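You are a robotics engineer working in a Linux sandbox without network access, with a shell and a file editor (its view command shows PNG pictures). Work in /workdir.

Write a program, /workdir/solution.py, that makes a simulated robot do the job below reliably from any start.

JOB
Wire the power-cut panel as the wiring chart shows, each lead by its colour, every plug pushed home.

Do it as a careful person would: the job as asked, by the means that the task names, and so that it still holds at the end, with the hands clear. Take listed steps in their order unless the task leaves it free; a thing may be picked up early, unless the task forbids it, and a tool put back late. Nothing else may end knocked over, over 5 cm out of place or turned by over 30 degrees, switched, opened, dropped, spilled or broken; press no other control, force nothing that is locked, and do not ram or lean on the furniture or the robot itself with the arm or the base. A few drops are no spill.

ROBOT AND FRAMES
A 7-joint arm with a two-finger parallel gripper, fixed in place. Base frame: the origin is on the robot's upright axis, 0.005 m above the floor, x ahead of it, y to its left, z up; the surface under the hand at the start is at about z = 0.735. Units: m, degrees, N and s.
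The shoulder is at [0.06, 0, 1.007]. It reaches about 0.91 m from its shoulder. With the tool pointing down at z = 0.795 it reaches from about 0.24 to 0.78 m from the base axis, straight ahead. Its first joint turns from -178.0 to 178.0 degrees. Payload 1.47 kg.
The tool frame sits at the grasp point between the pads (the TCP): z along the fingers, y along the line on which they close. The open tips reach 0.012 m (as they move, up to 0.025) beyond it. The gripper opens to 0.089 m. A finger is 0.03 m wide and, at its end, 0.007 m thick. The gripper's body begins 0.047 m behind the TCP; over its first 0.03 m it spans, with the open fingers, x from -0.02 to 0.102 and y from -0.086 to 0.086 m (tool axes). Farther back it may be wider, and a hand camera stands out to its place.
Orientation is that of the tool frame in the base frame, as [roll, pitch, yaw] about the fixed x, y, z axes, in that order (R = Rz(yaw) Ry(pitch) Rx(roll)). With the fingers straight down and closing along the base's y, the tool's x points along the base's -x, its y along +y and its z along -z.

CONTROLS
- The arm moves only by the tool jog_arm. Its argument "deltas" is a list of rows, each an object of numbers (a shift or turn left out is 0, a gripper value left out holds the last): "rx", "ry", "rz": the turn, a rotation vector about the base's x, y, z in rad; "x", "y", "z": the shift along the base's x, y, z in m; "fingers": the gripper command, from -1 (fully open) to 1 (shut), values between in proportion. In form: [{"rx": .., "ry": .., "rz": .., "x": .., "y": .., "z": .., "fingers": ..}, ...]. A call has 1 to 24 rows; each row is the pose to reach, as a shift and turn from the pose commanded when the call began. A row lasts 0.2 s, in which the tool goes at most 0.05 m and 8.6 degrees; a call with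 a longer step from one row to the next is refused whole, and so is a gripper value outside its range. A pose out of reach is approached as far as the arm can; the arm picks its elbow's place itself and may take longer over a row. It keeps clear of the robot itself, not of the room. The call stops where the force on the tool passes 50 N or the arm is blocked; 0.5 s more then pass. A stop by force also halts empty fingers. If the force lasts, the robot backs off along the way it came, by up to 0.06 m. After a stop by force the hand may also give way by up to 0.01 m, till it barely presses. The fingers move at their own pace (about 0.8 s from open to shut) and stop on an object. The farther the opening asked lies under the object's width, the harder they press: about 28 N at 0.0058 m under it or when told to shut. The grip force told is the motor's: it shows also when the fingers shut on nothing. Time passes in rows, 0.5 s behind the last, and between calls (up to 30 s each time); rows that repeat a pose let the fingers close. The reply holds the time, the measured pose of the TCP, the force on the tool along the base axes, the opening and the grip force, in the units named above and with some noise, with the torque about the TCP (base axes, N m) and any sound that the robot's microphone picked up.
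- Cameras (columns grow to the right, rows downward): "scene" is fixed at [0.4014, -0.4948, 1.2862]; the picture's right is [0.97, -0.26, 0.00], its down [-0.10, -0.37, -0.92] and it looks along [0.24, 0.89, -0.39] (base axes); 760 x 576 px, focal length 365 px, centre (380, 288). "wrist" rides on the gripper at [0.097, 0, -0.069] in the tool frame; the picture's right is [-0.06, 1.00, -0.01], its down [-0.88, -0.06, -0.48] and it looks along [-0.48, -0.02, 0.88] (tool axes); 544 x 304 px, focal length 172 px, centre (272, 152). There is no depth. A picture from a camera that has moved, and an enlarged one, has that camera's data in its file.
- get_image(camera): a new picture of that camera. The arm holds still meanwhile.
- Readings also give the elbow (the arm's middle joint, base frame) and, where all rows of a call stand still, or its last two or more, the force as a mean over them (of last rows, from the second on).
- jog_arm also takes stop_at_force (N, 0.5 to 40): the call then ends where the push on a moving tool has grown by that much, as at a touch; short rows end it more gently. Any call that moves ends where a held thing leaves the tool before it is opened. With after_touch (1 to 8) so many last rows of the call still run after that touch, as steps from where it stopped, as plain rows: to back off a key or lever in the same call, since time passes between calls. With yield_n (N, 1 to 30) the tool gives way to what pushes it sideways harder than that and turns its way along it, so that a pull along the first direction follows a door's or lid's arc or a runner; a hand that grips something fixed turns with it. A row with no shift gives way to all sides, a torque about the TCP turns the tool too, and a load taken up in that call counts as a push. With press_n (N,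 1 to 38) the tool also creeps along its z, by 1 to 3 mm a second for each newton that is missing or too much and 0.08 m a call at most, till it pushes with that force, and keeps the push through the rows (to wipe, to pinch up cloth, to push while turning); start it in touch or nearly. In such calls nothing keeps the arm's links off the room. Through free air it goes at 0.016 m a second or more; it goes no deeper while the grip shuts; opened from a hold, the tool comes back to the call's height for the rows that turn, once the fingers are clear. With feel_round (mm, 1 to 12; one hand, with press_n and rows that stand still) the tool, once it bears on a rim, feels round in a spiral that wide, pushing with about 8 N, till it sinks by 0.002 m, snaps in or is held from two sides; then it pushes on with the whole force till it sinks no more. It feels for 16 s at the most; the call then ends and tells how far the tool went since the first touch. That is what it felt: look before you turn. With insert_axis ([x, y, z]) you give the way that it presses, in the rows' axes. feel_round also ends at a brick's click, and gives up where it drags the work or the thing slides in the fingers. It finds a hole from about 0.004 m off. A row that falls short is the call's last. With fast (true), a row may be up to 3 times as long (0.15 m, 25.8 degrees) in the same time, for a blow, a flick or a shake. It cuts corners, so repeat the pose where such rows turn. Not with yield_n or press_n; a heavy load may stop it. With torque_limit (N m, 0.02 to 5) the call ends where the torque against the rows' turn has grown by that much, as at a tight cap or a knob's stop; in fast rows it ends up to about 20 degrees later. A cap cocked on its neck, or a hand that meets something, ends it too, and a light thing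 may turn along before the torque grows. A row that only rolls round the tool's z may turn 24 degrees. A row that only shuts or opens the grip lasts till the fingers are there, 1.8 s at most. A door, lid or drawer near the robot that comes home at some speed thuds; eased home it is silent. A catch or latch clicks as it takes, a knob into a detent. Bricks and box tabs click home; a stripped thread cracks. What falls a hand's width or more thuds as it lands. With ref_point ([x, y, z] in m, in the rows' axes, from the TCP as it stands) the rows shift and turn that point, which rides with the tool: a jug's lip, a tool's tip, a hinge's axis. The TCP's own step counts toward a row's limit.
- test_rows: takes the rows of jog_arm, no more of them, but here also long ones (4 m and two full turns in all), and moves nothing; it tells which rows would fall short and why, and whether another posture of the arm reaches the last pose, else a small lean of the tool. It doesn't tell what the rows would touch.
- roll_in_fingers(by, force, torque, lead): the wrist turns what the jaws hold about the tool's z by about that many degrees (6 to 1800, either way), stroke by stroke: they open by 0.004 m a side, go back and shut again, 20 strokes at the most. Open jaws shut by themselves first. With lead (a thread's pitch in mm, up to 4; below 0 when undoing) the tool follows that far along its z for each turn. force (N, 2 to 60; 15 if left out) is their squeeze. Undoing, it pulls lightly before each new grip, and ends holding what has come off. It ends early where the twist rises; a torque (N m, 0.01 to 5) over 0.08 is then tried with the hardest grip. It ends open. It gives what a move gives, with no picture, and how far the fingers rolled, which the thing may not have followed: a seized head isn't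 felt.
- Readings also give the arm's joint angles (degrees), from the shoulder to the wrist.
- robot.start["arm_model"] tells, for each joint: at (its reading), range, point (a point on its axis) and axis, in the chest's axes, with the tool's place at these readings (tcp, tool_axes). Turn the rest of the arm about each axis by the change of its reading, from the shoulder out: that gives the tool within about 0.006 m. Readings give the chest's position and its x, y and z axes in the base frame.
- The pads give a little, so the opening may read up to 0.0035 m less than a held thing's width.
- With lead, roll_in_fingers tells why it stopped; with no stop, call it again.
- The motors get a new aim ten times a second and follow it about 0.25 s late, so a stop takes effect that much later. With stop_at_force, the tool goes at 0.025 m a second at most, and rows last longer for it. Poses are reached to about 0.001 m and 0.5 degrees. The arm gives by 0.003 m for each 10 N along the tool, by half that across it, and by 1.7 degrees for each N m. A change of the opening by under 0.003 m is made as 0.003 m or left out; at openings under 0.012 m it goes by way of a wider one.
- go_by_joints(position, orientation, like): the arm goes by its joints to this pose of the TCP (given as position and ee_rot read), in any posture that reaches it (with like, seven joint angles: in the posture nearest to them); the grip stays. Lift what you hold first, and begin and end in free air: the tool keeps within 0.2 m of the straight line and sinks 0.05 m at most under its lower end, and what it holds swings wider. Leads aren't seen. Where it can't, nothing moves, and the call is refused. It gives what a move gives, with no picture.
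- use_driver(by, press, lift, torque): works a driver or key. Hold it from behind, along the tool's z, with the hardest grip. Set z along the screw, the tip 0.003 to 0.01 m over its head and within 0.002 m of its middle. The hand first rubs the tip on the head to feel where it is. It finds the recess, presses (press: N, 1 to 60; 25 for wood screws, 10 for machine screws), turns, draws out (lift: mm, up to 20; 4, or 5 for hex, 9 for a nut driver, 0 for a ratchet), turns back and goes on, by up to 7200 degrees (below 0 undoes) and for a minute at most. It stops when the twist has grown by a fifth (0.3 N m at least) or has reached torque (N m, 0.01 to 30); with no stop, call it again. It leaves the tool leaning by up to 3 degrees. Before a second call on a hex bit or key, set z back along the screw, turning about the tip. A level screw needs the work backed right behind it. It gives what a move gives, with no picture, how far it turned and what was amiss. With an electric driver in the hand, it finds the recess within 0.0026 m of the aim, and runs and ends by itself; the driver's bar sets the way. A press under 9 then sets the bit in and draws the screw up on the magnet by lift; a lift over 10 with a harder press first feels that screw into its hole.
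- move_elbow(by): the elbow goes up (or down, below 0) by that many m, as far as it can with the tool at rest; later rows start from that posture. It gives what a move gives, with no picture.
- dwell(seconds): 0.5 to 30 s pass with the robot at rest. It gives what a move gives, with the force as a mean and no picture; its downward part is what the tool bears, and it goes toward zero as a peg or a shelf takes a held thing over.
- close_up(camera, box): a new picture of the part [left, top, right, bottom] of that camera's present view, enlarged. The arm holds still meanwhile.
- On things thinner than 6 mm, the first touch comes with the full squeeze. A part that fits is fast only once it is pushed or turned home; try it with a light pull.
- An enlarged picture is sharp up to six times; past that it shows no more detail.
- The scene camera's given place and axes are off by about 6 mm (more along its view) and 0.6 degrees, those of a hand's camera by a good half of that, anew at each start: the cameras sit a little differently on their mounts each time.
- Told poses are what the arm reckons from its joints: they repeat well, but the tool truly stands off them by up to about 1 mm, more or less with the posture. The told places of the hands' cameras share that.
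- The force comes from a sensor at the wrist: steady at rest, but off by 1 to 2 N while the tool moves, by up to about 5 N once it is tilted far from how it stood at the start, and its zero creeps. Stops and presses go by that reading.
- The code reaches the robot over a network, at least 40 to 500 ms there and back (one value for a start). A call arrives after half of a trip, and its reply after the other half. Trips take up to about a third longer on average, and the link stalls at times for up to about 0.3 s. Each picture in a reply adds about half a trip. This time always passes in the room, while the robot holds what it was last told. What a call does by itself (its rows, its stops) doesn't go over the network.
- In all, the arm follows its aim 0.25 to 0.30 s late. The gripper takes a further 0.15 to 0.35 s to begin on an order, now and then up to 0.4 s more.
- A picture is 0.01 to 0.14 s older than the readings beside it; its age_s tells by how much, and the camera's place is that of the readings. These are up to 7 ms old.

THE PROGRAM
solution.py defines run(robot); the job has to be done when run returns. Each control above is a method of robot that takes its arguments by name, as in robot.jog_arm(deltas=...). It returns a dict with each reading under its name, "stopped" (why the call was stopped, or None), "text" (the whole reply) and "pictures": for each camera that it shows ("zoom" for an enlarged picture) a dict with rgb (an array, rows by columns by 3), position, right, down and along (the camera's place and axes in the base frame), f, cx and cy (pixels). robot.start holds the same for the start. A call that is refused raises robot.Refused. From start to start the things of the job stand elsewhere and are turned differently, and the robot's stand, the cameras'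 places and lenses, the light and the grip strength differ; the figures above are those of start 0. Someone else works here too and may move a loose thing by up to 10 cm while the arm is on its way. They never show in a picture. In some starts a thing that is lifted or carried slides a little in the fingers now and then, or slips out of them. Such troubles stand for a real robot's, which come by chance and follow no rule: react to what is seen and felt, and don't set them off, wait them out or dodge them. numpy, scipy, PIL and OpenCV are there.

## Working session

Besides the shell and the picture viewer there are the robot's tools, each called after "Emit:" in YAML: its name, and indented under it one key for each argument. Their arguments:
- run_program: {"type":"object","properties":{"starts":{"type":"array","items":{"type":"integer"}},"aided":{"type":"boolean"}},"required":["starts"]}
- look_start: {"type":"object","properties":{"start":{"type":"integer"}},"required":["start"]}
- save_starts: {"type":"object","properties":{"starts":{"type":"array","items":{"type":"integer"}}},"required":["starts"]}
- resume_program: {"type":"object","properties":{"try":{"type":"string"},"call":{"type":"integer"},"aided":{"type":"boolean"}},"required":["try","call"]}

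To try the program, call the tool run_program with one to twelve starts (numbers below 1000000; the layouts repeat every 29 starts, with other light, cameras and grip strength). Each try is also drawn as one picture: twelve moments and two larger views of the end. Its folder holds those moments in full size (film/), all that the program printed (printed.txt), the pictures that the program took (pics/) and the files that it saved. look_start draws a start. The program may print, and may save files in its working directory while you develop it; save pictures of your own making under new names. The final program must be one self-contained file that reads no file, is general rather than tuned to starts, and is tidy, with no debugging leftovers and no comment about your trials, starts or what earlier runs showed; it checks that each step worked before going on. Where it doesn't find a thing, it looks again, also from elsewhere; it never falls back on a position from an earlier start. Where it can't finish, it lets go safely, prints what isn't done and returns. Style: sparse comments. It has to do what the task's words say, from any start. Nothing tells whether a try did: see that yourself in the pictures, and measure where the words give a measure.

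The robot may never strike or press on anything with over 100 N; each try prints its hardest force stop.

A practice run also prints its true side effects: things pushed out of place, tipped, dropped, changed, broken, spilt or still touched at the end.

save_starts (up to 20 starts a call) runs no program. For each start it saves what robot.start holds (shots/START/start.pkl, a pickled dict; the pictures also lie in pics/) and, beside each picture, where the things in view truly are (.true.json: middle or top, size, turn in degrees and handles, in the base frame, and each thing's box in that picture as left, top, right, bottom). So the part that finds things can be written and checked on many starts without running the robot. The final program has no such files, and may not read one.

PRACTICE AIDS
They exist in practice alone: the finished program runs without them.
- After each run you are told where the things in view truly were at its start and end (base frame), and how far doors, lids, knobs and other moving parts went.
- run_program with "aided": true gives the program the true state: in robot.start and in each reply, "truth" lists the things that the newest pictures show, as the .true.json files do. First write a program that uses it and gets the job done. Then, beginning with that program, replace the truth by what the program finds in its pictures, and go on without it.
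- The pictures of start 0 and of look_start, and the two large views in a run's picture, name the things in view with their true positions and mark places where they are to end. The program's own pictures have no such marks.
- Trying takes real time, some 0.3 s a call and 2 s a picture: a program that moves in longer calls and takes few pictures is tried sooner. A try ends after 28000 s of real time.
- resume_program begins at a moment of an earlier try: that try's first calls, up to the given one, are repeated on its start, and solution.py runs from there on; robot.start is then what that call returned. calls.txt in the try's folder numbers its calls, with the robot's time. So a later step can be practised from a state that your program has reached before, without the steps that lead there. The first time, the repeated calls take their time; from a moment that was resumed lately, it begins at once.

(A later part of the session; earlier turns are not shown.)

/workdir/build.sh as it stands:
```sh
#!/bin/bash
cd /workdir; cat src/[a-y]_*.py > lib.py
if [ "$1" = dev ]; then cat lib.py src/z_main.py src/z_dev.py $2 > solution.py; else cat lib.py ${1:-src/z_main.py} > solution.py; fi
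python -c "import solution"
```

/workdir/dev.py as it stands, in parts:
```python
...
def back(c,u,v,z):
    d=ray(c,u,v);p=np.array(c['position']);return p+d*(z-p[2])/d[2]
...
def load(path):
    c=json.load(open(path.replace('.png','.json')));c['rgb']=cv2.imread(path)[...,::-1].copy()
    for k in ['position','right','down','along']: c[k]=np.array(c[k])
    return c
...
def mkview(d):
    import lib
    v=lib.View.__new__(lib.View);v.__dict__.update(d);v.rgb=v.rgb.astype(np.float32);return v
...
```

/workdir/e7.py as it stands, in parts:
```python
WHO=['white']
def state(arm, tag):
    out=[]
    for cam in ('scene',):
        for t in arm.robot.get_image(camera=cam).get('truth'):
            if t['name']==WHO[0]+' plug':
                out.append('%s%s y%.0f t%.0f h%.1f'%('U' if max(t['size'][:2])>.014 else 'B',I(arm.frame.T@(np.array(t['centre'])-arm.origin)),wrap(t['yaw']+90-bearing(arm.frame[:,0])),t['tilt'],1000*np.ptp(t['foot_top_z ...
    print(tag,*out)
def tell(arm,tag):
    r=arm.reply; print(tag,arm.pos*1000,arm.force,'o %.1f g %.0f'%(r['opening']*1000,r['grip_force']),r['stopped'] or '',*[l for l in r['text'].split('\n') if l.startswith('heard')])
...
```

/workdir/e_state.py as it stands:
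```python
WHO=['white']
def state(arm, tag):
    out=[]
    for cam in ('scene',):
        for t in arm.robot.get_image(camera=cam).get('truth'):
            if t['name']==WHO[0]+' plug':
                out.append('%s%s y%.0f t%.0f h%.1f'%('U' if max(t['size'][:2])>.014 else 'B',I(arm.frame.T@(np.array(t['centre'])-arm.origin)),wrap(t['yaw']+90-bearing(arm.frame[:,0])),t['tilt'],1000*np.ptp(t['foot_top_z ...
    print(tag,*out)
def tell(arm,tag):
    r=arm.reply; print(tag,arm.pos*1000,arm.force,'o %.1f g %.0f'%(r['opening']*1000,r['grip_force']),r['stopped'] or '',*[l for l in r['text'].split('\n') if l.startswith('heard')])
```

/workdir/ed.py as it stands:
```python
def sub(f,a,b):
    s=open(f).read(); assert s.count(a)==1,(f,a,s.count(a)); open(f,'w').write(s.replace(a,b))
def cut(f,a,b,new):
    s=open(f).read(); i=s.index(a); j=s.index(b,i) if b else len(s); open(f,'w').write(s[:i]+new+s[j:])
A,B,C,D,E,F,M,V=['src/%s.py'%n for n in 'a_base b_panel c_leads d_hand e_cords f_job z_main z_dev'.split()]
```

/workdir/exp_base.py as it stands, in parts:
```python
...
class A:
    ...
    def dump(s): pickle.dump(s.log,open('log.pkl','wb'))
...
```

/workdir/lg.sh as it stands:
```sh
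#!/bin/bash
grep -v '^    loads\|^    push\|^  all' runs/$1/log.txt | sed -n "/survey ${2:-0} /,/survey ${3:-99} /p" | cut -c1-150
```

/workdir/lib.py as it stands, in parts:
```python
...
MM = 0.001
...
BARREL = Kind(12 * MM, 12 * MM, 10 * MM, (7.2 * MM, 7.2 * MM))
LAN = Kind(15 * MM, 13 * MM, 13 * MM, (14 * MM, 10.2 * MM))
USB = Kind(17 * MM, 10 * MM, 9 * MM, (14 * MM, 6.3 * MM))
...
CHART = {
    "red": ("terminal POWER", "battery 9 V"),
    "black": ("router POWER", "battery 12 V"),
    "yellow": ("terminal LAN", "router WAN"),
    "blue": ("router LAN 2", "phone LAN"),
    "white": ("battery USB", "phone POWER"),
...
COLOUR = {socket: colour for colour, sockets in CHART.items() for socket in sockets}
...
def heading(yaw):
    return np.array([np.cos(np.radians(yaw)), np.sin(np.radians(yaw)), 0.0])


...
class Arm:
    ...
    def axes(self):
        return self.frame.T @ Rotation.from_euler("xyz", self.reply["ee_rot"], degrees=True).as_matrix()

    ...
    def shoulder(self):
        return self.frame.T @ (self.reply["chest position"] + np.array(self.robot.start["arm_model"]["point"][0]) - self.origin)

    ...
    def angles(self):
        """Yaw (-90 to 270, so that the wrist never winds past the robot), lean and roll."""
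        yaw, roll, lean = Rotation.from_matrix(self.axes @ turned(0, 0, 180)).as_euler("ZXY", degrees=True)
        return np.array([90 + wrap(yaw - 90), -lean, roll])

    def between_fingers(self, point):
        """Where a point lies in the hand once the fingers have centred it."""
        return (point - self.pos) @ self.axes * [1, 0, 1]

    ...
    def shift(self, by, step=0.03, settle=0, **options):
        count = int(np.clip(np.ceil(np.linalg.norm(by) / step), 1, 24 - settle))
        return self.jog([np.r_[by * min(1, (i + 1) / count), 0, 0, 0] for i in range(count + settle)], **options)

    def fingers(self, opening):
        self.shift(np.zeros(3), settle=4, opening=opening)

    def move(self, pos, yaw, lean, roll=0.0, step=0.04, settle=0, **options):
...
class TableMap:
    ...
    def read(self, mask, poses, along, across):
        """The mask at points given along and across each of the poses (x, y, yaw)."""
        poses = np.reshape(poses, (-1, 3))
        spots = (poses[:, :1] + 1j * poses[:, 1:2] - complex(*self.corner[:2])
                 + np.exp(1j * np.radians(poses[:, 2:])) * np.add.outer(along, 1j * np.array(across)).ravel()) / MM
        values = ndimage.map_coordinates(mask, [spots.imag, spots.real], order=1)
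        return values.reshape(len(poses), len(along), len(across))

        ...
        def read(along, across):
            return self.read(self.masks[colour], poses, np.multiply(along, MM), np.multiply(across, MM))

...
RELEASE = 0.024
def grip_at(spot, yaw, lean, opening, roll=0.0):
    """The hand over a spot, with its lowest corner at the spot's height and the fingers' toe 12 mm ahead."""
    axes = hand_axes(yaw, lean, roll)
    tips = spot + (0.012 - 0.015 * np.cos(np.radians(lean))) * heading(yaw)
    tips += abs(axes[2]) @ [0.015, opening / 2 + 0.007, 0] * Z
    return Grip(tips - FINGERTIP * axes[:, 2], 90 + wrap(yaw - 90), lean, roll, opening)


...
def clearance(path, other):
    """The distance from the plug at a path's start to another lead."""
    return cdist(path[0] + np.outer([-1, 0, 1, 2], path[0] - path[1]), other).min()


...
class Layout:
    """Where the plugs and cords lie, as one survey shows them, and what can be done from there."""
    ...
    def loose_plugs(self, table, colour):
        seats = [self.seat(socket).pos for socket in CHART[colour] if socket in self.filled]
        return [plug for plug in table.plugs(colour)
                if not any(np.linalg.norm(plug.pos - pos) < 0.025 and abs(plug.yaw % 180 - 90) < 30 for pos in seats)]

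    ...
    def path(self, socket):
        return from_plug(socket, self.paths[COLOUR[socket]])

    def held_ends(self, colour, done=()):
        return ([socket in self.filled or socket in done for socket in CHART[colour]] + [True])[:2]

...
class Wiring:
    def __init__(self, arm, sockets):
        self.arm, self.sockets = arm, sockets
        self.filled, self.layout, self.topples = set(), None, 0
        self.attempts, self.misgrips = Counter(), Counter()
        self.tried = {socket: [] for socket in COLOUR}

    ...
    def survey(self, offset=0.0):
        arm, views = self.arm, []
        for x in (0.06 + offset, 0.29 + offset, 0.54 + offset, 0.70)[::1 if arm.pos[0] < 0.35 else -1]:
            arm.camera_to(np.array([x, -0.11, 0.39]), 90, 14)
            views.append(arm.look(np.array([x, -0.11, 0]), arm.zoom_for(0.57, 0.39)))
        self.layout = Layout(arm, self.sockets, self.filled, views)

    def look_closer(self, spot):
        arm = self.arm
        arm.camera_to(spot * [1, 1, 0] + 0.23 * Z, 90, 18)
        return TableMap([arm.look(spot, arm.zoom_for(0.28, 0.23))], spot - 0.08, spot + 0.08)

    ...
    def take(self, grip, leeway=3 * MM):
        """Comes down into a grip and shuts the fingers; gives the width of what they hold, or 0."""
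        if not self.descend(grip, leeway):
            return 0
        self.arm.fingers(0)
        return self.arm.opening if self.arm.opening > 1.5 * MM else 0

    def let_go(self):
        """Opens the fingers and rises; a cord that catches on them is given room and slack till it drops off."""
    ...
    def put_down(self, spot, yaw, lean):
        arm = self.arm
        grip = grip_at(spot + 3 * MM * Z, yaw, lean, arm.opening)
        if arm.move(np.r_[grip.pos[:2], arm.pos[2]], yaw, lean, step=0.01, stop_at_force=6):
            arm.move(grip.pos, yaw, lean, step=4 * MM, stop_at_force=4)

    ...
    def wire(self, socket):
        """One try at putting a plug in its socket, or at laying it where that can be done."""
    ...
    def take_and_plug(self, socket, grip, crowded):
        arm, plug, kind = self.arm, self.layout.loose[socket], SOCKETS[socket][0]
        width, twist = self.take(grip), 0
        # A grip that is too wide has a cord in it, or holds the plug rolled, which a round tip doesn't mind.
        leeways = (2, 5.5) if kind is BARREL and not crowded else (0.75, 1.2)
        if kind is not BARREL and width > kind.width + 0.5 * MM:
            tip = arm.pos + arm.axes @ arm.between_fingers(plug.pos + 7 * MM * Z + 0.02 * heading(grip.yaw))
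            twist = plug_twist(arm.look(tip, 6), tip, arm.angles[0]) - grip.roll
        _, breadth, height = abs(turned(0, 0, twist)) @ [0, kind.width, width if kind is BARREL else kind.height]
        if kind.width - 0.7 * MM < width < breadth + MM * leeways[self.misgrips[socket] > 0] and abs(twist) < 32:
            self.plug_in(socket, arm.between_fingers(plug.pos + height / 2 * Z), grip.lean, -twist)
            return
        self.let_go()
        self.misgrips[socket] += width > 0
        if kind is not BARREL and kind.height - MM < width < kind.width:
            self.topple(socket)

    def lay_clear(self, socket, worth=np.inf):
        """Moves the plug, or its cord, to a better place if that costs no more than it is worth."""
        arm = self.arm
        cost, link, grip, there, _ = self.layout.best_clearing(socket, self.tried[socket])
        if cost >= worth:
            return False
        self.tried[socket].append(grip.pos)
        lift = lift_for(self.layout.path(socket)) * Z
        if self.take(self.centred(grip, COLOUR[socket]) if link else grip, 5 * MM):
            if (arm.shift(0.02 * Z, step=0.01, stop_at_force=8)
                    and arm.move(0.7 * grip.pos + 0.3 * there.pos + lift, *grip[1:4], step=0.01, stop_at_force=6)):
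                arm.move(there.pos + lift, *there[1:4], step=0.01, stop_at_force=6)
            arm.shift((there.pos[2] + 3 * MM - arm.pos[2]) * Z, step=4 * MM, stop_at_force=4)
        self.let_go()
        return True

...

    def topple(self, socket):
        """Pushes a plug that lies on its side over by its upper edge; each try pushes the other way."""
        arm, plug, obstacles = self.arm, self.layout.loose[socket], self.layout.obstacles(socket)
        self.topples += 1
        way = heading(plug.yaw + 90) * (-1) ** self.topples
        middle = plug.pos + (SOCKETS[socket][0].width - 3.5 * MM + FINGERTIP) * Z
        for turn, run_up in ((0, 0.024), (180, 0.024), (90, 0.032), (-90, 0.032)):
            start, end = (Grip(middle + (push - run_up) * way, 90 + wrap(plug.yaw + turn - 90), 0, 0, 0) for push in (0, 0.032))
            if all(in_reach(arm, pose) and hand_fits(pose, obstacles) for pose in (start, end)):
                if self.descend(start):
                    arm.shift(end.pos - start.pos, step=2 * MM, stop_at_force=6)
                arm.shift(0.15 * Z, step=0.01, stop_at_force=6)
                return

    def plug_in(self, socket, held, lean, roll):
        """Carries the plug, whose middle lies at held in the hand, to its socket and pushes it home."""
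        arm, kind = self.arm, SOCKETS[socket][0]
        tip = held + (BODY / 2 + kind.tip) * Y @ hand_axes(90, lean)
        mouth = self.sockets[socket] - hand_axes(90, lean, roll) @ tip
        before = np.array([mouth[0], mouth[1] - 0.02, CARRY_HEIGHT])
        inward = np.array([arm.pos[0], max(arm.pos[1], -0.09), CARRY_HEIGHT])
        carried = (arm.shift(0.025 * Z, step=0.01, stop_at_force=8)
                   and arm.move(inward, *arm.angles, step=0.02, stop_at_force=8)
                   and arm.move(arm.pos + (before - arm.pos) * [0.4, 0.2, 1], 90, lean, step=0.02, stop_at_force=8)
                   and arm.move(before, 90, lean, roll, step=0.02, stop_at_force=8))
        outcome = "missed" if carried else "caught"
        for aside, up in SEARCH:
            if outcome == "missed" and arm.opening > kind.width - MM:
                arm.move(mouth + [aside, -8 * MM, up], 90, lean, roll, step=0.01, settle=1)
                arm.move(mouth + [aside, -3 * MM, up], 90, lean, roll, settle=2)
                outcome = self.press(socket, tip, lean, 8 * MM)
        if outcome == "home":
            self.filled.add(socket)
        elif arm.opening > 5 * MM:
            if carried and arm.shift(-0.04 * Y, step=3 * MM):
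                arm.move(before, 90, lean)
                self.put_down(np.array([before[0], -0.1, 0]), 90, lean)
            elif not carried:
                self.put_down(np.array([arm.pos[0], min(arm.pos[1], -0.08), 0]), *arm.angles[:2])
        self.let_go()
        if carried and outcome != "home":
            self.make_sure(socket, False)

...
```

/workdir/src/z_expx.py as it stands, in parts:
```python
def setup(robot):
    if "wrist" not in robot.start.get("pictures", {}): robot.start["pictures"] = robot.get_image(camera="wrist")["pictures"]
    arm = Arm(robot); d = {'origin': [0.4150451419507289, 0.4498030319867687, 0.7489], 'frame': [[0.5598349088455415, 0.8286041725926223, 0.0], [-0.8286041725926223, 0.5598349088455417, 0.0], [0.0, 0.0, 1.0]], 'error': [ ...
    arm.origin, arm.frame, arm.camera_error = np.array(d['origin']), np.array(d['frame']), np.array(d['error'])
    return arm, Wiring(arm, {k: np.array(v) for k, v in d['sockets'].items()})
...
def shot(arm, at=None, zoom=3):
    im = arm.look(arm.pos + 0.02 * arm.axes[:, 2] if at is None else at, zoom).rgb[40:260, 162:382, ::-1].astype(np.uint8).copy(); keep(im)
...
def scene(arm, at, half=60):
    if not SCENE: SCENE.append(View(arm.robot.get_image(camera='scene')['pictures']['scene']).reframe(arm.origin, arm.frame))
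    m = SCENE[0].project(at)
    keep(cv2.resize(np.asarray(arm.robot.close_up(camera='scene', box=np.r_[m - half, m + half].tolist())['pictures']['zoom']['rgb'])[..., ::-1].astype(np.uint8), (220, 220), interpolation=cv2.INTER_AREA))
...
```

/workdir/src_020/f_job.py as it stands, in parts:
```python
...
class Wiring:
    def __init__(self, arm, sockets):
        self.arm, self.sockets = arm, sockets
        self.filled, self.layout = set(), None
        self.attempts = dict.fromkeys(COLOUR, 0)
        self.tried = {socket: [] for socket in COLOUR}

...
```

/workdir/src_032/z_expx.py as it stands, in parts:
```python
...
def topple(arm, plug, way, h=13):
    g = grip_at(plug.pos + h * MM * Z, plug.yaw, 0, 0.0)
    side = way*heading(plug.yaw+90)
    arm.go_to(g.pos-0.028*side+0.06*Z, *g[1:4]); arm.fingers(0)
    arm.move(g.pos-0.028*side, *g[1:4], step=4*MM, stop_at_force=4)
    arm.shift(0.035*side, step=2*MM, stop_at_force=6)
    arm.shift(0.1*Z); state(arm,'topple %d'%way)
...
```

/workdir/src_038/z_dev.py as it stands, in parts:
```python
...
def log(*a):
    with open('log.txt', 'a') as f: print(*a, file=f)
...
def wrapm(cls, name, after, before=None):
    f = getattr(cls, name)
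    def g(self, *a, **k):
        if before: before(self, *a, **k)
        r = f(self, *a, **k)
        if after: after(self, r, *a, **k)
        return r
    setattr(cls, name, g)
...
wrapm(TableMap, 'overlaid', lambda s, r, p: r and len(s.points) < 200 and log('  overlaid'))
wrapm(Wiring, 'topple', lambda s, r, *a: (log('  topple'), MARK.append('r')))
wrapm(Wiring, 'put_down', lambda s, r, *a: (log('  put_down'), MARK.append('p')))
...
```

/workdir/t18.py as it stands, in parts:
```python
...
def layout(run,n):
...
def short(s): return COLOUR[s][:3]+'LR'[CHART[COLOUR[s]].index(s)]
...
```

View /workdir/pics/m1.png

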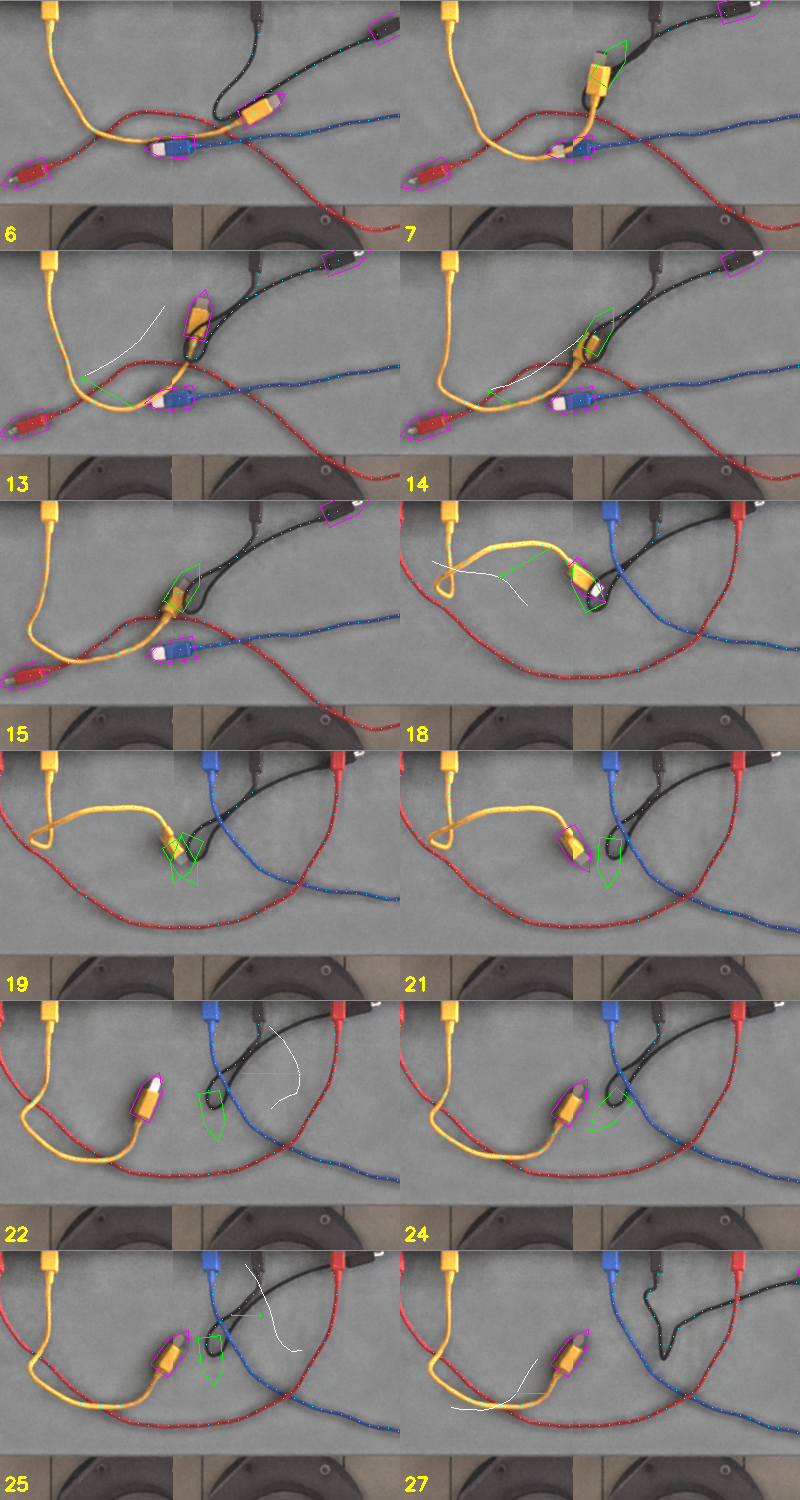

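```bash
cd /workdir && ./lg.sh 045_start58 30 34 | cut -c1-100; grep -c refused runs/045_start58/log.txt; grep -A2 'wire yelR' runs/045_start58/log.txt | grep -o ' o [0-9.]*' | tr -d '\n'; (cat e_state.py; cat <<'EOF'
def _run(robot):
    WHO[0] = 'yellow'
    arm, job = setup(robot); job.filled=set(COLOUR) - {'router WAN'}; so = 'router WAN'
    job.survey(); spot = job.layout.loose[so].pos
    for k in range(4):
        close = job.look_closer(spot); plug = job.layout.loose_plugs(close, 'yellow')[0]; shot(arm, plug.pos, 6); state(arm, 'before')
        grip = grip_at(plug.pos + 1.3 * MM * Z, plug.yaw, 8, 0.024)
        w = job.take(grip); print('width %.1f' % (w * 1000)); shot(arm, zoom=4)
        there = grip_at(np.array([0.14, -0.11, 0.002]), 90, 8, RELEASE, 55)
        arm.shift(0.05 * Z, step=0.01, stop_at_force=8)
        arm.move(there.pos + 0.05 * Z, *there[1:4], step=0.01, stop_at_force=12); tell(arm, 'rolled')
        arm.move(there.pos, *there[1:4], step=0.004, stop_at_force=4); tell(arm, 'down'); print(there.pos * 1000); scene(arm, arm.pos, 50)
        arm.fingers(0.026); state(arm, 'open')
        arm.shift(-0.05 * arm.axes[:, 2], step=0.01, stop_at_force=4); arm.shift(0.12 * Z, step=0.01, stop_at_force=4)
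        spot = np.array([0.14, -0.11, 0])
    close = job.look_closer(spot); shot(arm, spot, 6); state(arm, 'end')
EOF
) > e7.py; python mkexp.py 045_start58 e7.py && ./build.sh dev src/z_expx.py
```

```text
--- survey 30 call 773 blaR yelR
wire blaR black12(417,-126,-21;0.83) 
  take [410 -123 28] [-23 8 0] True dz 0.3 o 12.1 call 779
  press home 12 N lean 7.2
--- survey 31 call 802 yelR
wire yelR yellow15(179,-111,49;0.71) 
  clear 1.1 link 4 to [127 -158 26] 44 plug [152 -127 0]
  not worth 0.5
  take [175 -115 31] [50 8 0] True dz 0.6 o 12.9 call 808
  topple
--- survey 32 call 824 yelR:0.3
wire yelR yellow15(195,-125,40;0.66) 
  take [192 -129 31] [39 8 0] True dz -0.2 o 13.3 call 830
  topple
--- survey 33 call 846 yelR
wire yelR yellow15(184,-110,48;0.71) 
  clear 1.0 link 0 to [174 -131 30] 227 plug [168 -137 0]
  not worth -2.5
  take [185 -118 35] [47 8 15] True dz 0.1 o 14.0 call 852
  topple
--- survey 34 call 868 yelR:0.4
0
 o 15.6 o 2.3 o 14.8 o 13.7 o 13.3 o 14.0 o 13.3 o 13.3 o 13.3 o 13.3 o 3.5 o 13.3
```

Emit:
resume_program:
  try: "045_start58"
  call: 802
  aided: true

```text
start 58: the program ran to its end; ended at 1701 s after 82 calls; force stops 0; side effects: none; picture: runs/046_start58/film.png
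truly, at the start (base frame, m): red lead middle [0.22, 0.38, 0.737]; red plug middle [0.02, 0.503, 0.741], turned 79.0 degrees; red plug middle [0.413, 0.236, 0.741], turned -96.0 degrees; black lead middle [0.228, 0.505, 0.738]; black plug middle [0.121, 0.615, 0.741], turned 24.0 degrees; black plug middle [0.376, 0.454, 0.741], turned -101.0 degrees; yellow lead middle [0.149, 0.528, 0.738]; yellow plug middle [0.011, 0.586, 0.741], turned 75.0 degrees; yellow plug middle [0.272, 0.442, 0.741], turned -113.0 degrees; blue lead middle [0.44, 0.307, 0.738]; blue plug middle [0.156, 0.449, 0.742], turned 63.0 degrees; blue plug middle [0.682, 0.119, 0.741], turned -157.0 degrees; white lead middle [0.527, 0.295, 0.739]; white plug middle [0.416, 0.345, 0.74], turned 39.0 degrees; white plug middle [0.655, 0.258, 0.742], turned -107.0 degrees; green lead middle [0.617, 0.277, 0.739]
truly, at the end (base frame, m): red lead middle [0.163, 0.469, 0.748]; red plug middle [0.079, 0.655, 0.769], turned -32.0 degrees; red plug middle [0.361, 0.478, 0.769], turned -33.0 degrees; black lead middle [0.294, 0.448, 0.756]; black plug middle [0.297, 0.517, 0.768], turned -33.0 degrees; black plug middle [0.397, 0.455, 0.769], turned -32.0 degrees; yellow lead middle [0.077, 0.529, 0.762]; yellow plug middle [0.121, 0.63, 0.769], turned -33.0 degrees; yellow plug middle [0.148, 0.504, 0.745], turned -49.0 degrees; blue lead middle [0.379, 0.323, 0.744]; blue plug middle [0.262, 0.542, 0.769], turned -32.0 degrees; blue plug middle [0.628, 0.313, 0.769], turned -33.0 degrees; white lead middle [0.495, 0.317, 0.763]; white plug middle [0.471, 0.409, 0.77], turned -33.0 degrees; white plug middle [0.58, 0.34, 0.769], turned -32.0 degrees; green lead middle [0.601, 0.265, 0.746]
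before U[50 -13 34] y89 t91 h14.0 U[180 -109 8] y50 t90 h15.0
width 13.3
rolled [ 160.7 -115.9   83.7] [-0.9  1.1 -1.2] o 13.3 g 28 
down [ 160.1 -116.4   32.8] [-1.3  0.8 -1.4] o 13.3 g 28 
[ 160.3 -116.3   33. ]
open U[50 -13 34] y89 t91 h14.0 U[138 -106 9] y73 t90 h19.0
before U[50 -13 34] y89 t91 h14.0 U[138 -106 9] y73 t90 h19.0
width 12.9
rolled [ 159.7 -116.1   83.7] [-1.2  0.8 -1.3] o 12.9 g 28 
down [ 160.7 -116.6   32.4] [-1.1  1.1 -1.3] o 12.9 g 28 
[ 160.3 -116.3   33. ]
open U[50 -13 34] y89 t91 h14.0 U[138 -106 9] y73 t90 h19.0
before U[50 -13 34] y89 t91 h14.0 U[138 -106 9] y73 t90 h19.0
width 13.3
rolled [ 159.8 -115.8   83.4] [-1.3  1.  -1.1] o 13.3 g 28 
down [ 160.8 -116.7   32.9] [-1.4  0.9 -1.1] o 13.3 g 28 
[ 160.3 -116.3   33. ]
open U[50 -13 34] y89 t91 h14.0 U[139 -105 10] y73 t90 h19.0
before U[50 -13 34] y89 t91 h14.0 U[139 -105 10] y73 t90 h19.0
width 12.9
rolled [ 159.9 -116.3   83.6] [-1.5  0.7 -1.1] o 12.9 g 28 
down [ 160.4 -116.9   31.8] [-1.6  0.7 -1.2] o 12.9 g 27 
[ 160.3 -116.3   33. ]
open U[50 -13 34] y89 t91 h14.0 U[139 -105 10] y73 t90 h19.0
end U[50 -13 34] y89 t91 h14.0 U[139 -105 10] y73 t90 h19.0
```

View /workdir/runs/046_start58/v.png

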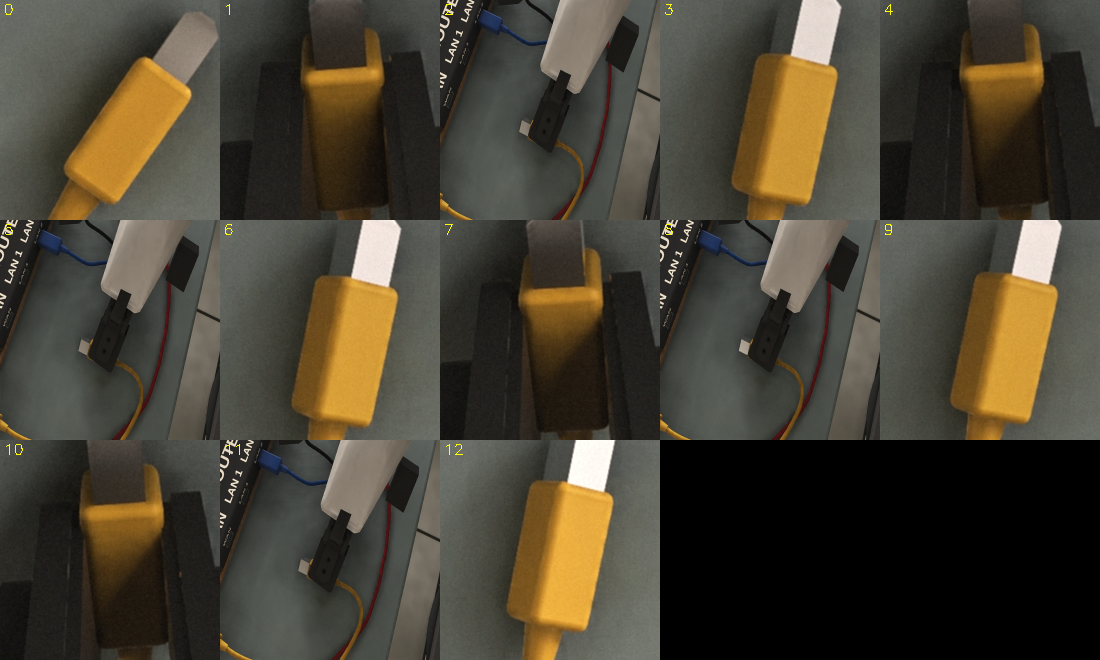

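```bash
cd /workdir && cat > p.py <<'EOF'
from ed import *
cut(F, '''            self.plug_in(socket, arm.between''', '''    def lay_clear''', '''            self.plug_in(socket, arm.between_fingers(plug.pos + height / 2 * Z), grip.lean, -twist)
        elif kind is not BARREL and kind.height - MM < width < kind.width:
            self.turn_over(socket)
        else:
            self.let_go()
            self.misgrips[socket] += width > 0

''')
cut(F, '''    def topple(self''', '''    def plug_in(self''', '''    def turn_over(self, socket):
        """Lays a plug that is held on its side flat; the hand rolls it too far at first, as the cord springs back."""
        arm = self.arm
        spot = np.array([self.sockets[socket][0], -0.12, 2 * MM])
        way = WAY * np.sign(spot[0] - arm.shoulder[0])
        there = grip_at(spot, 90, 0, RELEASE, 55 * way)
        above = np.r_[spot[:2], 0.11]
        if (arm.shift(0.05 * Z, step=0.01, stop_at_force=8)
                and all(arm.move(above, 90, 0, roll * way, step=0.01, stop_at_force=8) for roll in (0, 87, 55))):
            arm.move(there.pos, *there[1:4], step=4 * MM, stop_at_force=4)
        arm.fingers(RELEASE)
        arm.shift(-0.04 * arm.axes[:, 2], step=0.01, stop_at_force=4)
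        self.let_go()

''')
sub(F, "self.filled, self.layout, self.topples = set(), None, 0", "self.filled, self.layout = set(), None")
sub(V, "wrapm(Wiring, 'topple', lambda s, r, *a: (log('  topple')", "wrapm(Wiring, 'turn_over', lambda s, r, *a: (log('  turn_over')")
EOF
python p.py; (cat e_state.py; cat <<'EOF'
WAY = 1
def _run(robot):
    WHO[0] = 'yellow'
    arm, job = setup(robot); job.filled=set(COLOUR) - {'router WAN'}; so = 'router WAN'
    for k in range(4):
        job.survey(); job.wire(so); state(arm, 'after')
        if so in job.filled: break
EOF
) > e7.py; python mkexp.py 045_start58 e7.py && ./build.sh dev src/z_expx.py
```

```text
(no output)
```

Emit:
resume_program:
  try: "045_start58"
  call: 802
  aided: true

```text
start 58: the program ran to its end; ended at 1755 s after 100 calls; force stops 0; side effects: none; picture: runs/047_start58/film.png
truly, at the start (base frame, m): red lead middle [0.22, 0.38, 0.737]; red plug middle [0.02, 0.503, 0.741], turned 79.0 degrees; red plug middle [0.413, 0.236, 0.741], turned -96.0 degrees; black lead middle [0.228, 0.505, 0.738]; black plug middle [0.121, 0.615, 0.741], turned 24.0 degrees; black plug middle [0.376, 0.454, 0.741], turned -101.0 degrees; yellow lead middle [0.149, 0.528, 0.738]; yellow plug middle [0.011, 0.586, 0.741], turned 75.0 degrees; yellow plug middle [0.272, 0.442, 0.741], turned -113.0 degrees; blue lead middle [0.44, 0.307, 0.738]; blue plug middle [0.156, 0.449, 0.742], turned 63.0 degrees; blue plug middle [0.682, 0.119, 0.741], turned -157.0 degrees; white lead middle [0.527, 0.295, 0.739]; white plug middle [0.416, 0.345, 0.74], turned 39.0 degrees; white plug middle [0.655, 0.258, 0.742], turned -107.0 degrees; green lead middle [0.617, 0.277, 0.739]
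truly, at the end (base frame, m): red lead middle [0.163, 0.469, 0.748]; red plug middle [0.079, 0.655, 0.769], turned -32.0 degrees; red plug middle [0.361, 0.478, 0.769], turned -33.0 degrees; black lead middle [0.294, 0.448, 0.756]; black plug middle [0.297, 0.517, 0.768], turned -33.0 degrees; black plug middle [0.397, 0.455, 0.769], turned -32.0 degrees; yellow lead middle [0.062, 0.528, 0.76]; yellow plug middle [0.121, 0.63, 0.769], turned -33.0 degrees; yellow plug middle [0.127, 0.464, 0.742], turned -75.0 degrees; blue lead middle [0.379, 0.323, 0.744]; blue plug middle [0.262, 0.542, 0.769], turned -32.0 degrees; blue plug middle [0.628, 0.313, 0.769], turned -33.0 degrees; white lead middle [0.495, 0.317, 0.763]; white plug middle [0.471, 0.409, 0.77], turned -33.0 degrees; white plug middle [0.58, 0.34, 0.769], turned -32.0 degrees; green lead middle [0.601, 0.265, 0.746]
after U[50 -13 34] y89 t91 h14.0 U[149 -151 8] y40 t90 h16.0
after U[50 -13 34] y89 t91 h14.0 U[149 -152 8] y39 t90 h16.0
after U[50 -13 34] y89 t91 h14.0 U[164 -128 8] y48 t90 h16.0
after U[50 -13 34] y89 t91 h14.0 U[143 -150 7] y47 t90 h15.0
yelRr yelRr yelR~ yelRr
```

```bash
cd /workdir && ./lg.sh 047_start58; sed -i 's/^WAY = 1/WAY = -1/' e7.py; python mkexp.py 045_start58 e7.py && ./build.sh dev src/z_expx.py
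```

```text
--- survey 0 call 9 yelR
wire yelR yellow15(178,-111,50;0.70) 
  take [175 -115 31] [49 8 0] True dz -0.2 o 13.3 call 15
  turn_over
--- survey 1 call 34 yelR:0.3
wire yelR yellow15(149,-152,38;0.79) 
  take [143 -156 31] [39 8 0] True dz 0.4 o 13.3 call 40
  turn_over
--- survey 2 call 59 yelR:0.3
wire yelR yellow15(148,-155,38;0.78) 
  clear 1.4 link 0 to [163 -128 27] 38 plug [162 -130 0]
  take [148 -154 27] [38 0 0] True dz 1.7 o 13.3 call 67
--- survey 3 call 83 yelR
wire yelR yellow15(164,-129,47;0.73) 
  take [159 -134 31] [46 8 0] True dz 0.4 o 13.3 call 89
  turn_over
```

Emit:
resume_program:
  try: "045_start58"
  call: 802
  aided: true

```text
start 58: the program ran to its end; ended at 1665 s after 61 calls; force stops 0; side effects: none; picture: runs/048_start58/film.png
truly, at the start (base frame, m): red lead middle [0.22, 0.38, 0.737]; red plug middle [0.02, 0.503, 0.741], turned 79.0 degrees; red plug middle [0.413, 0.236, 0.741], turned -96.0 degrees; black lead middle [0.228, 0.505, 0.738]; black plug middle [0.121, 0.615, 0.741], turned 24.0 degrees; black plug middle [0.376, 0.454, 0.741], turned -101.0 degrees; yellow lead middle [0.149, 0.528, 0.738]; yellow plug middle [0.011, 0.586, 0.741], turned 75.0 degrees; yellow plug middle [0.272, 0.442, 0.741], turned -113.0 degrees; blue lead middle [0.44, 0.307, 0.738]; blue plug middle [0.156, 0.449, 0.742], turned 63.0 degrees; blue plug middle [0.682, 0.119, 0.741], turned -157.0 degrees; white lead middle [0.527, 0.295, 0.739]; white plug middle [0.416, 0.345, 0.74], turned 39.0 degrees; white plug middle [0.655, 0.258, 0.742], turned -107.0 degrees; green lead middle [0.617, 0.277, 0.739]
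truly, at the end (base frame, m): red lead middle [0.163, 0.469, 0.748]; red plug middle [0.079, 0.655, 0.769], turned -32.0 degrees; red plug middle [0.361, 0.478, 0.769], turned -33.0 degrees; black lead middle [0.294, 0.448, 0.756]; black plug middle [0.297, 0.517, 0.768], turned -33.0 degrees; black plug middle [0.397, 0.455, 0.769], turned -32.0 degrees; yellow lead middle [0.108, 0.554, 0.783]; yellow plug middle [0.121, 0.63, 0.769], turned -33.0 degrees; yellow plug middle [0.19, 0.588, 0.769], turned -32.0 degrees; blue lead middle [0.379, 0.323, 0.744]; blue plug middle [0.262, 0.542, 0.769], turned -32.0 degrees; white lead middle [0.495, 0.317, 0.763]; white plug middle [0.471, 0.409, 0.77], turned -33.0 degrees; green lead middle [0.601, 0.265, 0.746]; green plug middle [0.507, 0.386, 0.77], turned -32.0 degrees; wringer leaflet middle [0.384, 0.86, 0.875], turned 148.0 degrees
after U[50 -13 34] y89 t91 h14.0 U[134 -118 9] y85 t90 h18.0
after U[50 -13 34] y89 t91 h14.0 U[130 -12 34] y90 t91 h14.0
yelRr 11w
```

```bash
cd /workdir && ./lg.sh 048_start58
```

```text
--- survey 0 call 9 yelR
wire yelR yellow15(178,-111,50;0.66) 
  take [175 -115 31] [49 8 0] True dz -0.0 o 13.3 call 15
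  turn_over
--- survey 1 call 34 yelR
wire yelR yellow15(134,-120,88;0.71) 
  take [133 -126 31] [87 8 0] True dz -0.1 o 16.4 call 40
  roll 13
  press home 18 N lean 9.0
```

```bash
cd /workdir && cat > p.py <<'EOF'
from ed import *
cut(F, '''    def turn_over(self''', '''    def plug_in(self''', '''    def turn_over(self, socket):
        """Lays the held plug down a quarter turn on. The hand rolls farther at first, as the cord springs back."""
        arm, spot = self.arm, np.array([min(self.sockets[socket][0], 0.55), -0.12, 2 * MM])
        way = np.sign(arm.shoulder[0] - spot[0]) * (1, -1, -1, 1)[self.turns[socket] % 4]
        self.turns[socket] += 1
        there = grip_at(spot, 90, 0, RELEASE, 55 * way)
        if arm.shift(0.05 * Z, step=0.01, stop_at_force=8) and arm.move(spot + 0.11 * Z, 90, 0, step=0.01, stop_at_force=8):
            for roll in (87 * way, there.roll):
                arm.move(arm.pos, 90, 0, roll, stop_at_force=8)
            arm.move(there.pos, *there[1:4], step=4 * MM, stop_at_force=4)
        else:
            self.put_down(arm.pos * [1, 1, 0], *arm.angles[:2])
        arm.fingers(RELEASE)
        arm.shift(-0.04 * arm.axes[:, 2], step=0.01, stop_at_force=4)
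        self.let_go()

''')
sub(F, "self.attempts, self.misgrips = Counter(), Counter()", "self.attempts, self.misgrips, self.turns = Counter(), Counter(), Counter()")
EOF
python p.py; grep '^--- survey\|^wire' runs/045_start54/log.txt | cut -c1-60 | paste - - | head -12
```

```text
--- survey 0 call 39 greL whiL whiR:0.9 blaL yelL yelR:1.4 b	wire greL green12(436,-81,190;0.76) 
--- survey 1 call 71 whiL whiR:1.3 blaL yelL yelR:1.4 bluL:0	wire whiL white17(551,-135,200;0.90) 
--- survey 2 call 103 whiR:1.5 blaL yelL yelR:1.4 bluL:0.5 b	wire whiR white12(668,-115,19;0.81) 
--- survey 3 call 133 blaL yelL yelR:1.4 bluL:0.5 bluR redL 	wire blaL black12(103,-116,212;0.82) 
--- survey 4 call 161 yelL yelR:3.3 bluL:0.5 blaR:0.5 bluR r	wire yelL yellow15(25,-82,199;0.77) 
--- survey 5 call 191 yelR:0.5 bluL:0.5 blaR:0.5 bluR redL r	wire yelR yellow15(282,-102,20;0.75) 
--- survey 6 call 214 yelR bluL:0.5 blaR:0.5 bluR redL redR:	wire yelR yellow15(209,-122,32;0.78) 
--- survey 7 call 244 bluL:0.5 blaR:0.5 bluR redL redR:0.4	wire bluL blue15(184,-178,200;0.85) 
--- survey 8 call 274 blaR:0.9 bluR redL redR:0.5	wire blaR black12(456,-112,34;0.80) 
--- survey 9 call 303 bluR redL redR:0.3	wire bluR blue15(771,-106,5;0.80) 
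--- survey 10 call 334 redL redR:1.0	wire redL red12(30,-166,166;0.79) 
--- survey 11 call 363 redR:0.8	wire redR red12(465,-122,7;0.81) 
```

```bash
cd /workdir && (cat e_state.py; cat <<'EOF'
def _run(robot):
    arm, job = setup(robot); job.filled={'battery LIGHT'}
    for so, who in (('battery USB', 'white'), ('terminal LAN', 'yellow')):
        WHO[0] = who
        for k in range(2):
            job.survey(); plug = job.layout.loose[so]
            close = job.look_closer(plug.pos); plug = job.layout.loose_plugs(close, who)[0]; shot(arm, plug.pos, 3)
            w = job.take(grip_at(plug.pos + 1.3 * MM * Z, plug.yaw, 8, 0.024)); print('width %.1f' % (w * 1000))
            job.turns[so] = 0; job.turn_over(so); state(arm, 'turned')
        for k in range(3):
            job.survey(); job.wire(so); state(arm, 'after')
            if so in job.filled: break
EOF
) > e7.py; python mkexp.py 045_start54 e7.py && ./build.sh dev src/z_expx.py
```

```text
(no output)
```

Emit:
resume_program:
  try: "045_start54"
  call: 71
  aided: true

```text
start 54: the program ran to its end; ended at 544 s after 194 calls; force stops 0; side effects: none; picture: runs/049_start54/film.png
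truly, at the start (base frame, m): red lead middle [0.348, 0.292, 0.739]; red plug middle [0.143, 0.433, 0.742], turned 42.0 degrees; red plug middle [0.58, 0.208, 0.742], turned -91.0 degrees; black lead middle [0.38, 0.408, 0.74]; black plug middle [0.233, 0.435, 0.742], turned 87.0 degrees; black plug middle [0.48, 0.3, 0.742], turned -167.0 degrees; yellow lead middle [0.316, 0.471, 0.739]; yellow plug middle [0.185, 0.507, 0.742], turned 76.0 degrees; yellow plug middle [0.399, 0.359, 0.742], turned -164.0 degrees; blue lead middle [0.53, 0.198, 0.738]; blue plug middle [0.264, 0.338, 0.743], turned 75.0 degrees; blue plug middle [0.802, 0.072, 0.742], turned -123.0 degrees; white lead middle [0.728, 0.145, 0.739]; white plug middle [0.595, 0.172, 0.741], turned 84.0 degrees; white plug middle [0.861, 0.124, 0.742], turned -87.0 degrees; green lead middle [0.708, 0.206, 0.74]
truly, at the end (base frame, m): red lead middle [0.351, 0.293, 0.739]; red plug middle [0.141, 0.434, 0.742], turned 44.0 degrees; red plug middle [0.586, 0.207, 0.742], turned -89.0 degrees; black lead middle [0.312, 0.359, 0.742]; black plug middle [0.172, 0.429, 0.742], turned 39.0 degrees; black plug middle [0.466, 0.314, 0.742], turned -112.0 degrees; yellow lead middle [0.265, 0.424, 0.745]; yellow plug middle [0.245, 0.551, 0.77], turned -33.0 degrees; yellow plug middle [0.369, 0.322, 0.742], turned -121.0 degrees; blue lead middle [0.532, 0.193, 0.738]; blue plug middle [0.265, 0.339, 0.743], turned 75.0 degrees; blue plug middle [0.808, 0.071, 0.742], turned -117.0 degrees; white lead middle [0.578, 0.197, 0.759]; white plug middle [0.588, 0.321, 0.77], turned 147.0 degrees; white plug middle [0.634, 0.077, 0.742], turned 32.0 degrees; green lead middle [0.709, 0.17, 0.746]
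width 16.9
turned U[437 -126 9] y-137 t88 h19.0 B[687 -163 6] y84 t90 h12.0
width 9.9
turned U[420 -117 5] y-55 t89 h12.0 B[660 -192 6] y-173 t90 h12.0
after U[463 -14 34] y-89 t89 h10.0
width 14.8
turned U[22 -133 10] y104 t81 h24.0 U[280 -132 7] y-2 t90 h15.0
width 0.0
turned U[19 -134 10] y103 t80 h24.0 U[280 -134 7] y2 t90 h14.0
after U[18 -104 9] y109 t78 h24.0 U[280 -134 6] y3 t90 h13.0
after U[50 -12 34] y91 t88 h15.0 U[280 -134 6] y3 t90 h13.0
2rr yelLrtr~ 3
```

```bash
cd /workdir && ./lg.sh 049_start54 | cut -c1-100
```

```text
--- survey 0 call 9 whiL whiR:1.3 yelL yelR:0.5 blaR blaL:1.7 bluL:0.5 bluR redL redR:0.4
  take [557 -133 28] [201 8 0] True dz -0.2 o 16.9 call 16
  turn_over
--- survey 1 call 35 yelL yelR:0.5 blaR blaL:1.6 whiL:0.5 whiR:0.4 bluL:0.5 bluR redL redR:0.5
      ! row 17: touch5 [441 -132 31] [ 0.1 -0.4  1.2]
  take [441 -131 28] [134 8 0] True dz 2.6 o 9.9 call 43
  turn_over
--- survey 2 call 62 whiR:1.7 whiL:0.4 blaL yelL yelR:1.3 bluL:0.5 bluR redL blaR:0.4 redR:0.7
wire whiL white17(420,-116,124;0.88) 
  take [424 -122 31] [124 8 0] True dz -0.1 o 17.2 call 68
  press home 20 N lean 8.6
--- survey 3 call 93 whiR:1.6 blaL yelL yelR:1.3 bluL:0.5 bluR redL blaR:0.5 redR:0.8
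  take [32 -79 28] [200 8 0] True dz 0.6 o 14.8 call 100
  turn_over
--- survey 4 call 119 yelL yelR:1.2 blaR blaL:0.5 bluL:0.5 whiR:1.5 bluR redL redR:0.7
      ! row 18: touch5 [24 -139 32] [-0.3  0.8  6.7]
  take [23 -141 28] [107 8 0] False dz 4.2 o 23.9 call 125
  turn_over
--- survey 5 call 144 yelR:2.0 blaR yelL blaL:0.4 bluL:0.5 whiR:1.4 bluR redL redR:0.7
wire yelL yellow15(20,-136,105;0.69) 
  clear 0.9 link 0 to [15 -107 30] 141 plug [20 -108 0]
  take [15 -137 30] [106 0 -14] True dz 0.0 o 15.1 call 150
--- survey 6 call 166 whiR:1.5 yelR:0.9 blaR yelL blaL:0.6 bluL:0.5 bluR redL redR:0.7
wire yelL yellow15(18,-106,110;0.76) 
  take [20 -112 31] [110 8 0] True dz 0.1 o 15.1 call 172
  press home 34 N lean 14.2
```

```bash
cd /workdir && cat > p.py <<'EOF'
from ed import *
sub(F, "(1, -1, -1, 1)[self.turns[socket] % 4]", "(-1) ** self.turns[socket]")
EOF
python p.py; ./build.sh dev; cat > t45.py <<'EOF'
from t18 import *
import re
NAMES={short(s):s for s in COLOUR}
def wind(plug, other, r):
    fingers = plug.pos + np.outer([-0.015, 0.015], heading(plug.yaw + 90))
    rays = (other - fingers[:, None]) @ [1, 1j, 0]
    return abs((np.angle(rays[:, 1:] / rays[:, :-1], deg=True) * (abs(rays[:, 1:]) < r)).sum(1)).max()
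out=[]
for d in sorted(glob.glob('runs/%s_*'%sys.argv[1])):
    data=pickle.load(open(d+'/data.pkl','rb'))['surveys']
    blocks=open(d+'/log.txt').read().split('--- survey ')[1:]
    brief=open(d+'/printed.txt').read().strip().split('\n')[-1].split()
    Ls=[Layout(types.SimpleNamespace(shoulder=s['shoulder']),s['sockets'],s['filled'],[dev.mkview(v) for v in s['views']]) for s in data[:20]]
    for n,b in enumerate(blocks[:len(Ls)-1]):
        if not ('press' in b or 'put_down' in b): continue
        so=NAMES[re.search(r'wire (\w+)',b).group(1)];L=Ls[n];p=L.loose[so]
        for c in CHART:
            if c==p.colour: continue
            moved=np.percentile(cdist(Ls[n+1].paths[c],L.paths[c]).min(1),90)
            out.append((d[5:],n,short(so),c,sum(L.held_ends(c)),round(wind(p,L.paths[c],0.05)),round(wind(p,L.paths[c],0.075)),round(1000*clearance(L.path(so),L.paths[c])),round(moved*1000),brief[n]))
pickle.dump(out,open('w%s.pkl'%sys.argv[1],'wb'))
EOF
(OMP_NUM_THREADS=1 python t45.py 038 & OMP_NUM_THREADS=1 python t45.py 045; wait; OMP_NUM_THREADS=1 python t45.py 030 & OMP_NUM_THREADS=1 python t45.py 032; wait); python - <<'EOF'
import pickle
o=sum([pickle.load(open('/workdir/w%s.pkl'%b,'rb')) for b in ('030','032','038','045')],[])
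print(len(o)//5)
for r in o:
    if r[6]>195 or (r[8]>30 and r[7]<30) or (r[7]<15 and not r[9].isdigit()): print(*r)
EOF
```

```text
479
030_start30 12 redL yellow 2 210 287 4 32 redLp
030_start32 14 redL yellow 2 144 290 14 2 10
030_start49 5 yelR black 2 285 293 10 18 5
030_start50 8 redR blue 0 198 204 10 11 redRsp
030_start50 12 blaR red 2 154 184 22 37 7
030_start51 9 yelR black 1 270 291 11 1 6
032_start37 8 greL white 1 178 220 24 10 6
032_start43 17 greL white 2 173 230 36 1 10
032_start44 5 redL yellow 2 226 287 17 3 4
032_start45 5 yelR red 2 189 208 10 1 6
032_start45 5 yelR black 1 253 296 10 22 6
032_start71 3 yelR black 0 212 228 12 3 3
038_start100 5 yelR red 2 203 222 25 24 5mmmmmm
038_start100 5 yelR black 1 286 295 8 94 5mmmmmm
038_start100 6 whiL green 1 176 178 12 5 6w
038_start52 10 bluL red 0 184 184 5 1 7w
038_start56 11 redL yellow 2 174 280 15 2 9
038_start59 12 redL yellow 2 204 293 26 5 9
038_start73 9 redL yellow 2 207 295 25 4 6
038_start73 14 bluL red 2 195 200 10 1 10
045_start100 3 whiL green 1 177 177 12 5 3w
045_start100 5 whiR blue 0 149 181 4 4 whiRsp
045_start100 5 whiR green 1 160 167 10 1 whiRsp
045_start54 2 whiR green 2 193 204 9 4 3
045_start57 11 whiR green 1 181 198 5 45 9
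045_start57 13 greL white 2 192 209 20 2 10
045_start58 3 whiR green 1 157 222 12 1 2
045_start58 6 yelR black 1 302 305 9 43 yelRwp
045_start58 15 bluL red 0 162 196 28 1 6
045_start58 17 redL yellow 1 63 71 26 68 8
045_start60 9 yelR red 0 193 201 9 1 6
045_start64 7 redL yellow 1 181 200 23 10 5
045_start64 9 yelR black 0 199 207 9 0 yelRsp
045_start66 3 greL white 1 165 210 26 9 2
045_start72 9 whiR green 1 169 218 28 1 6
```

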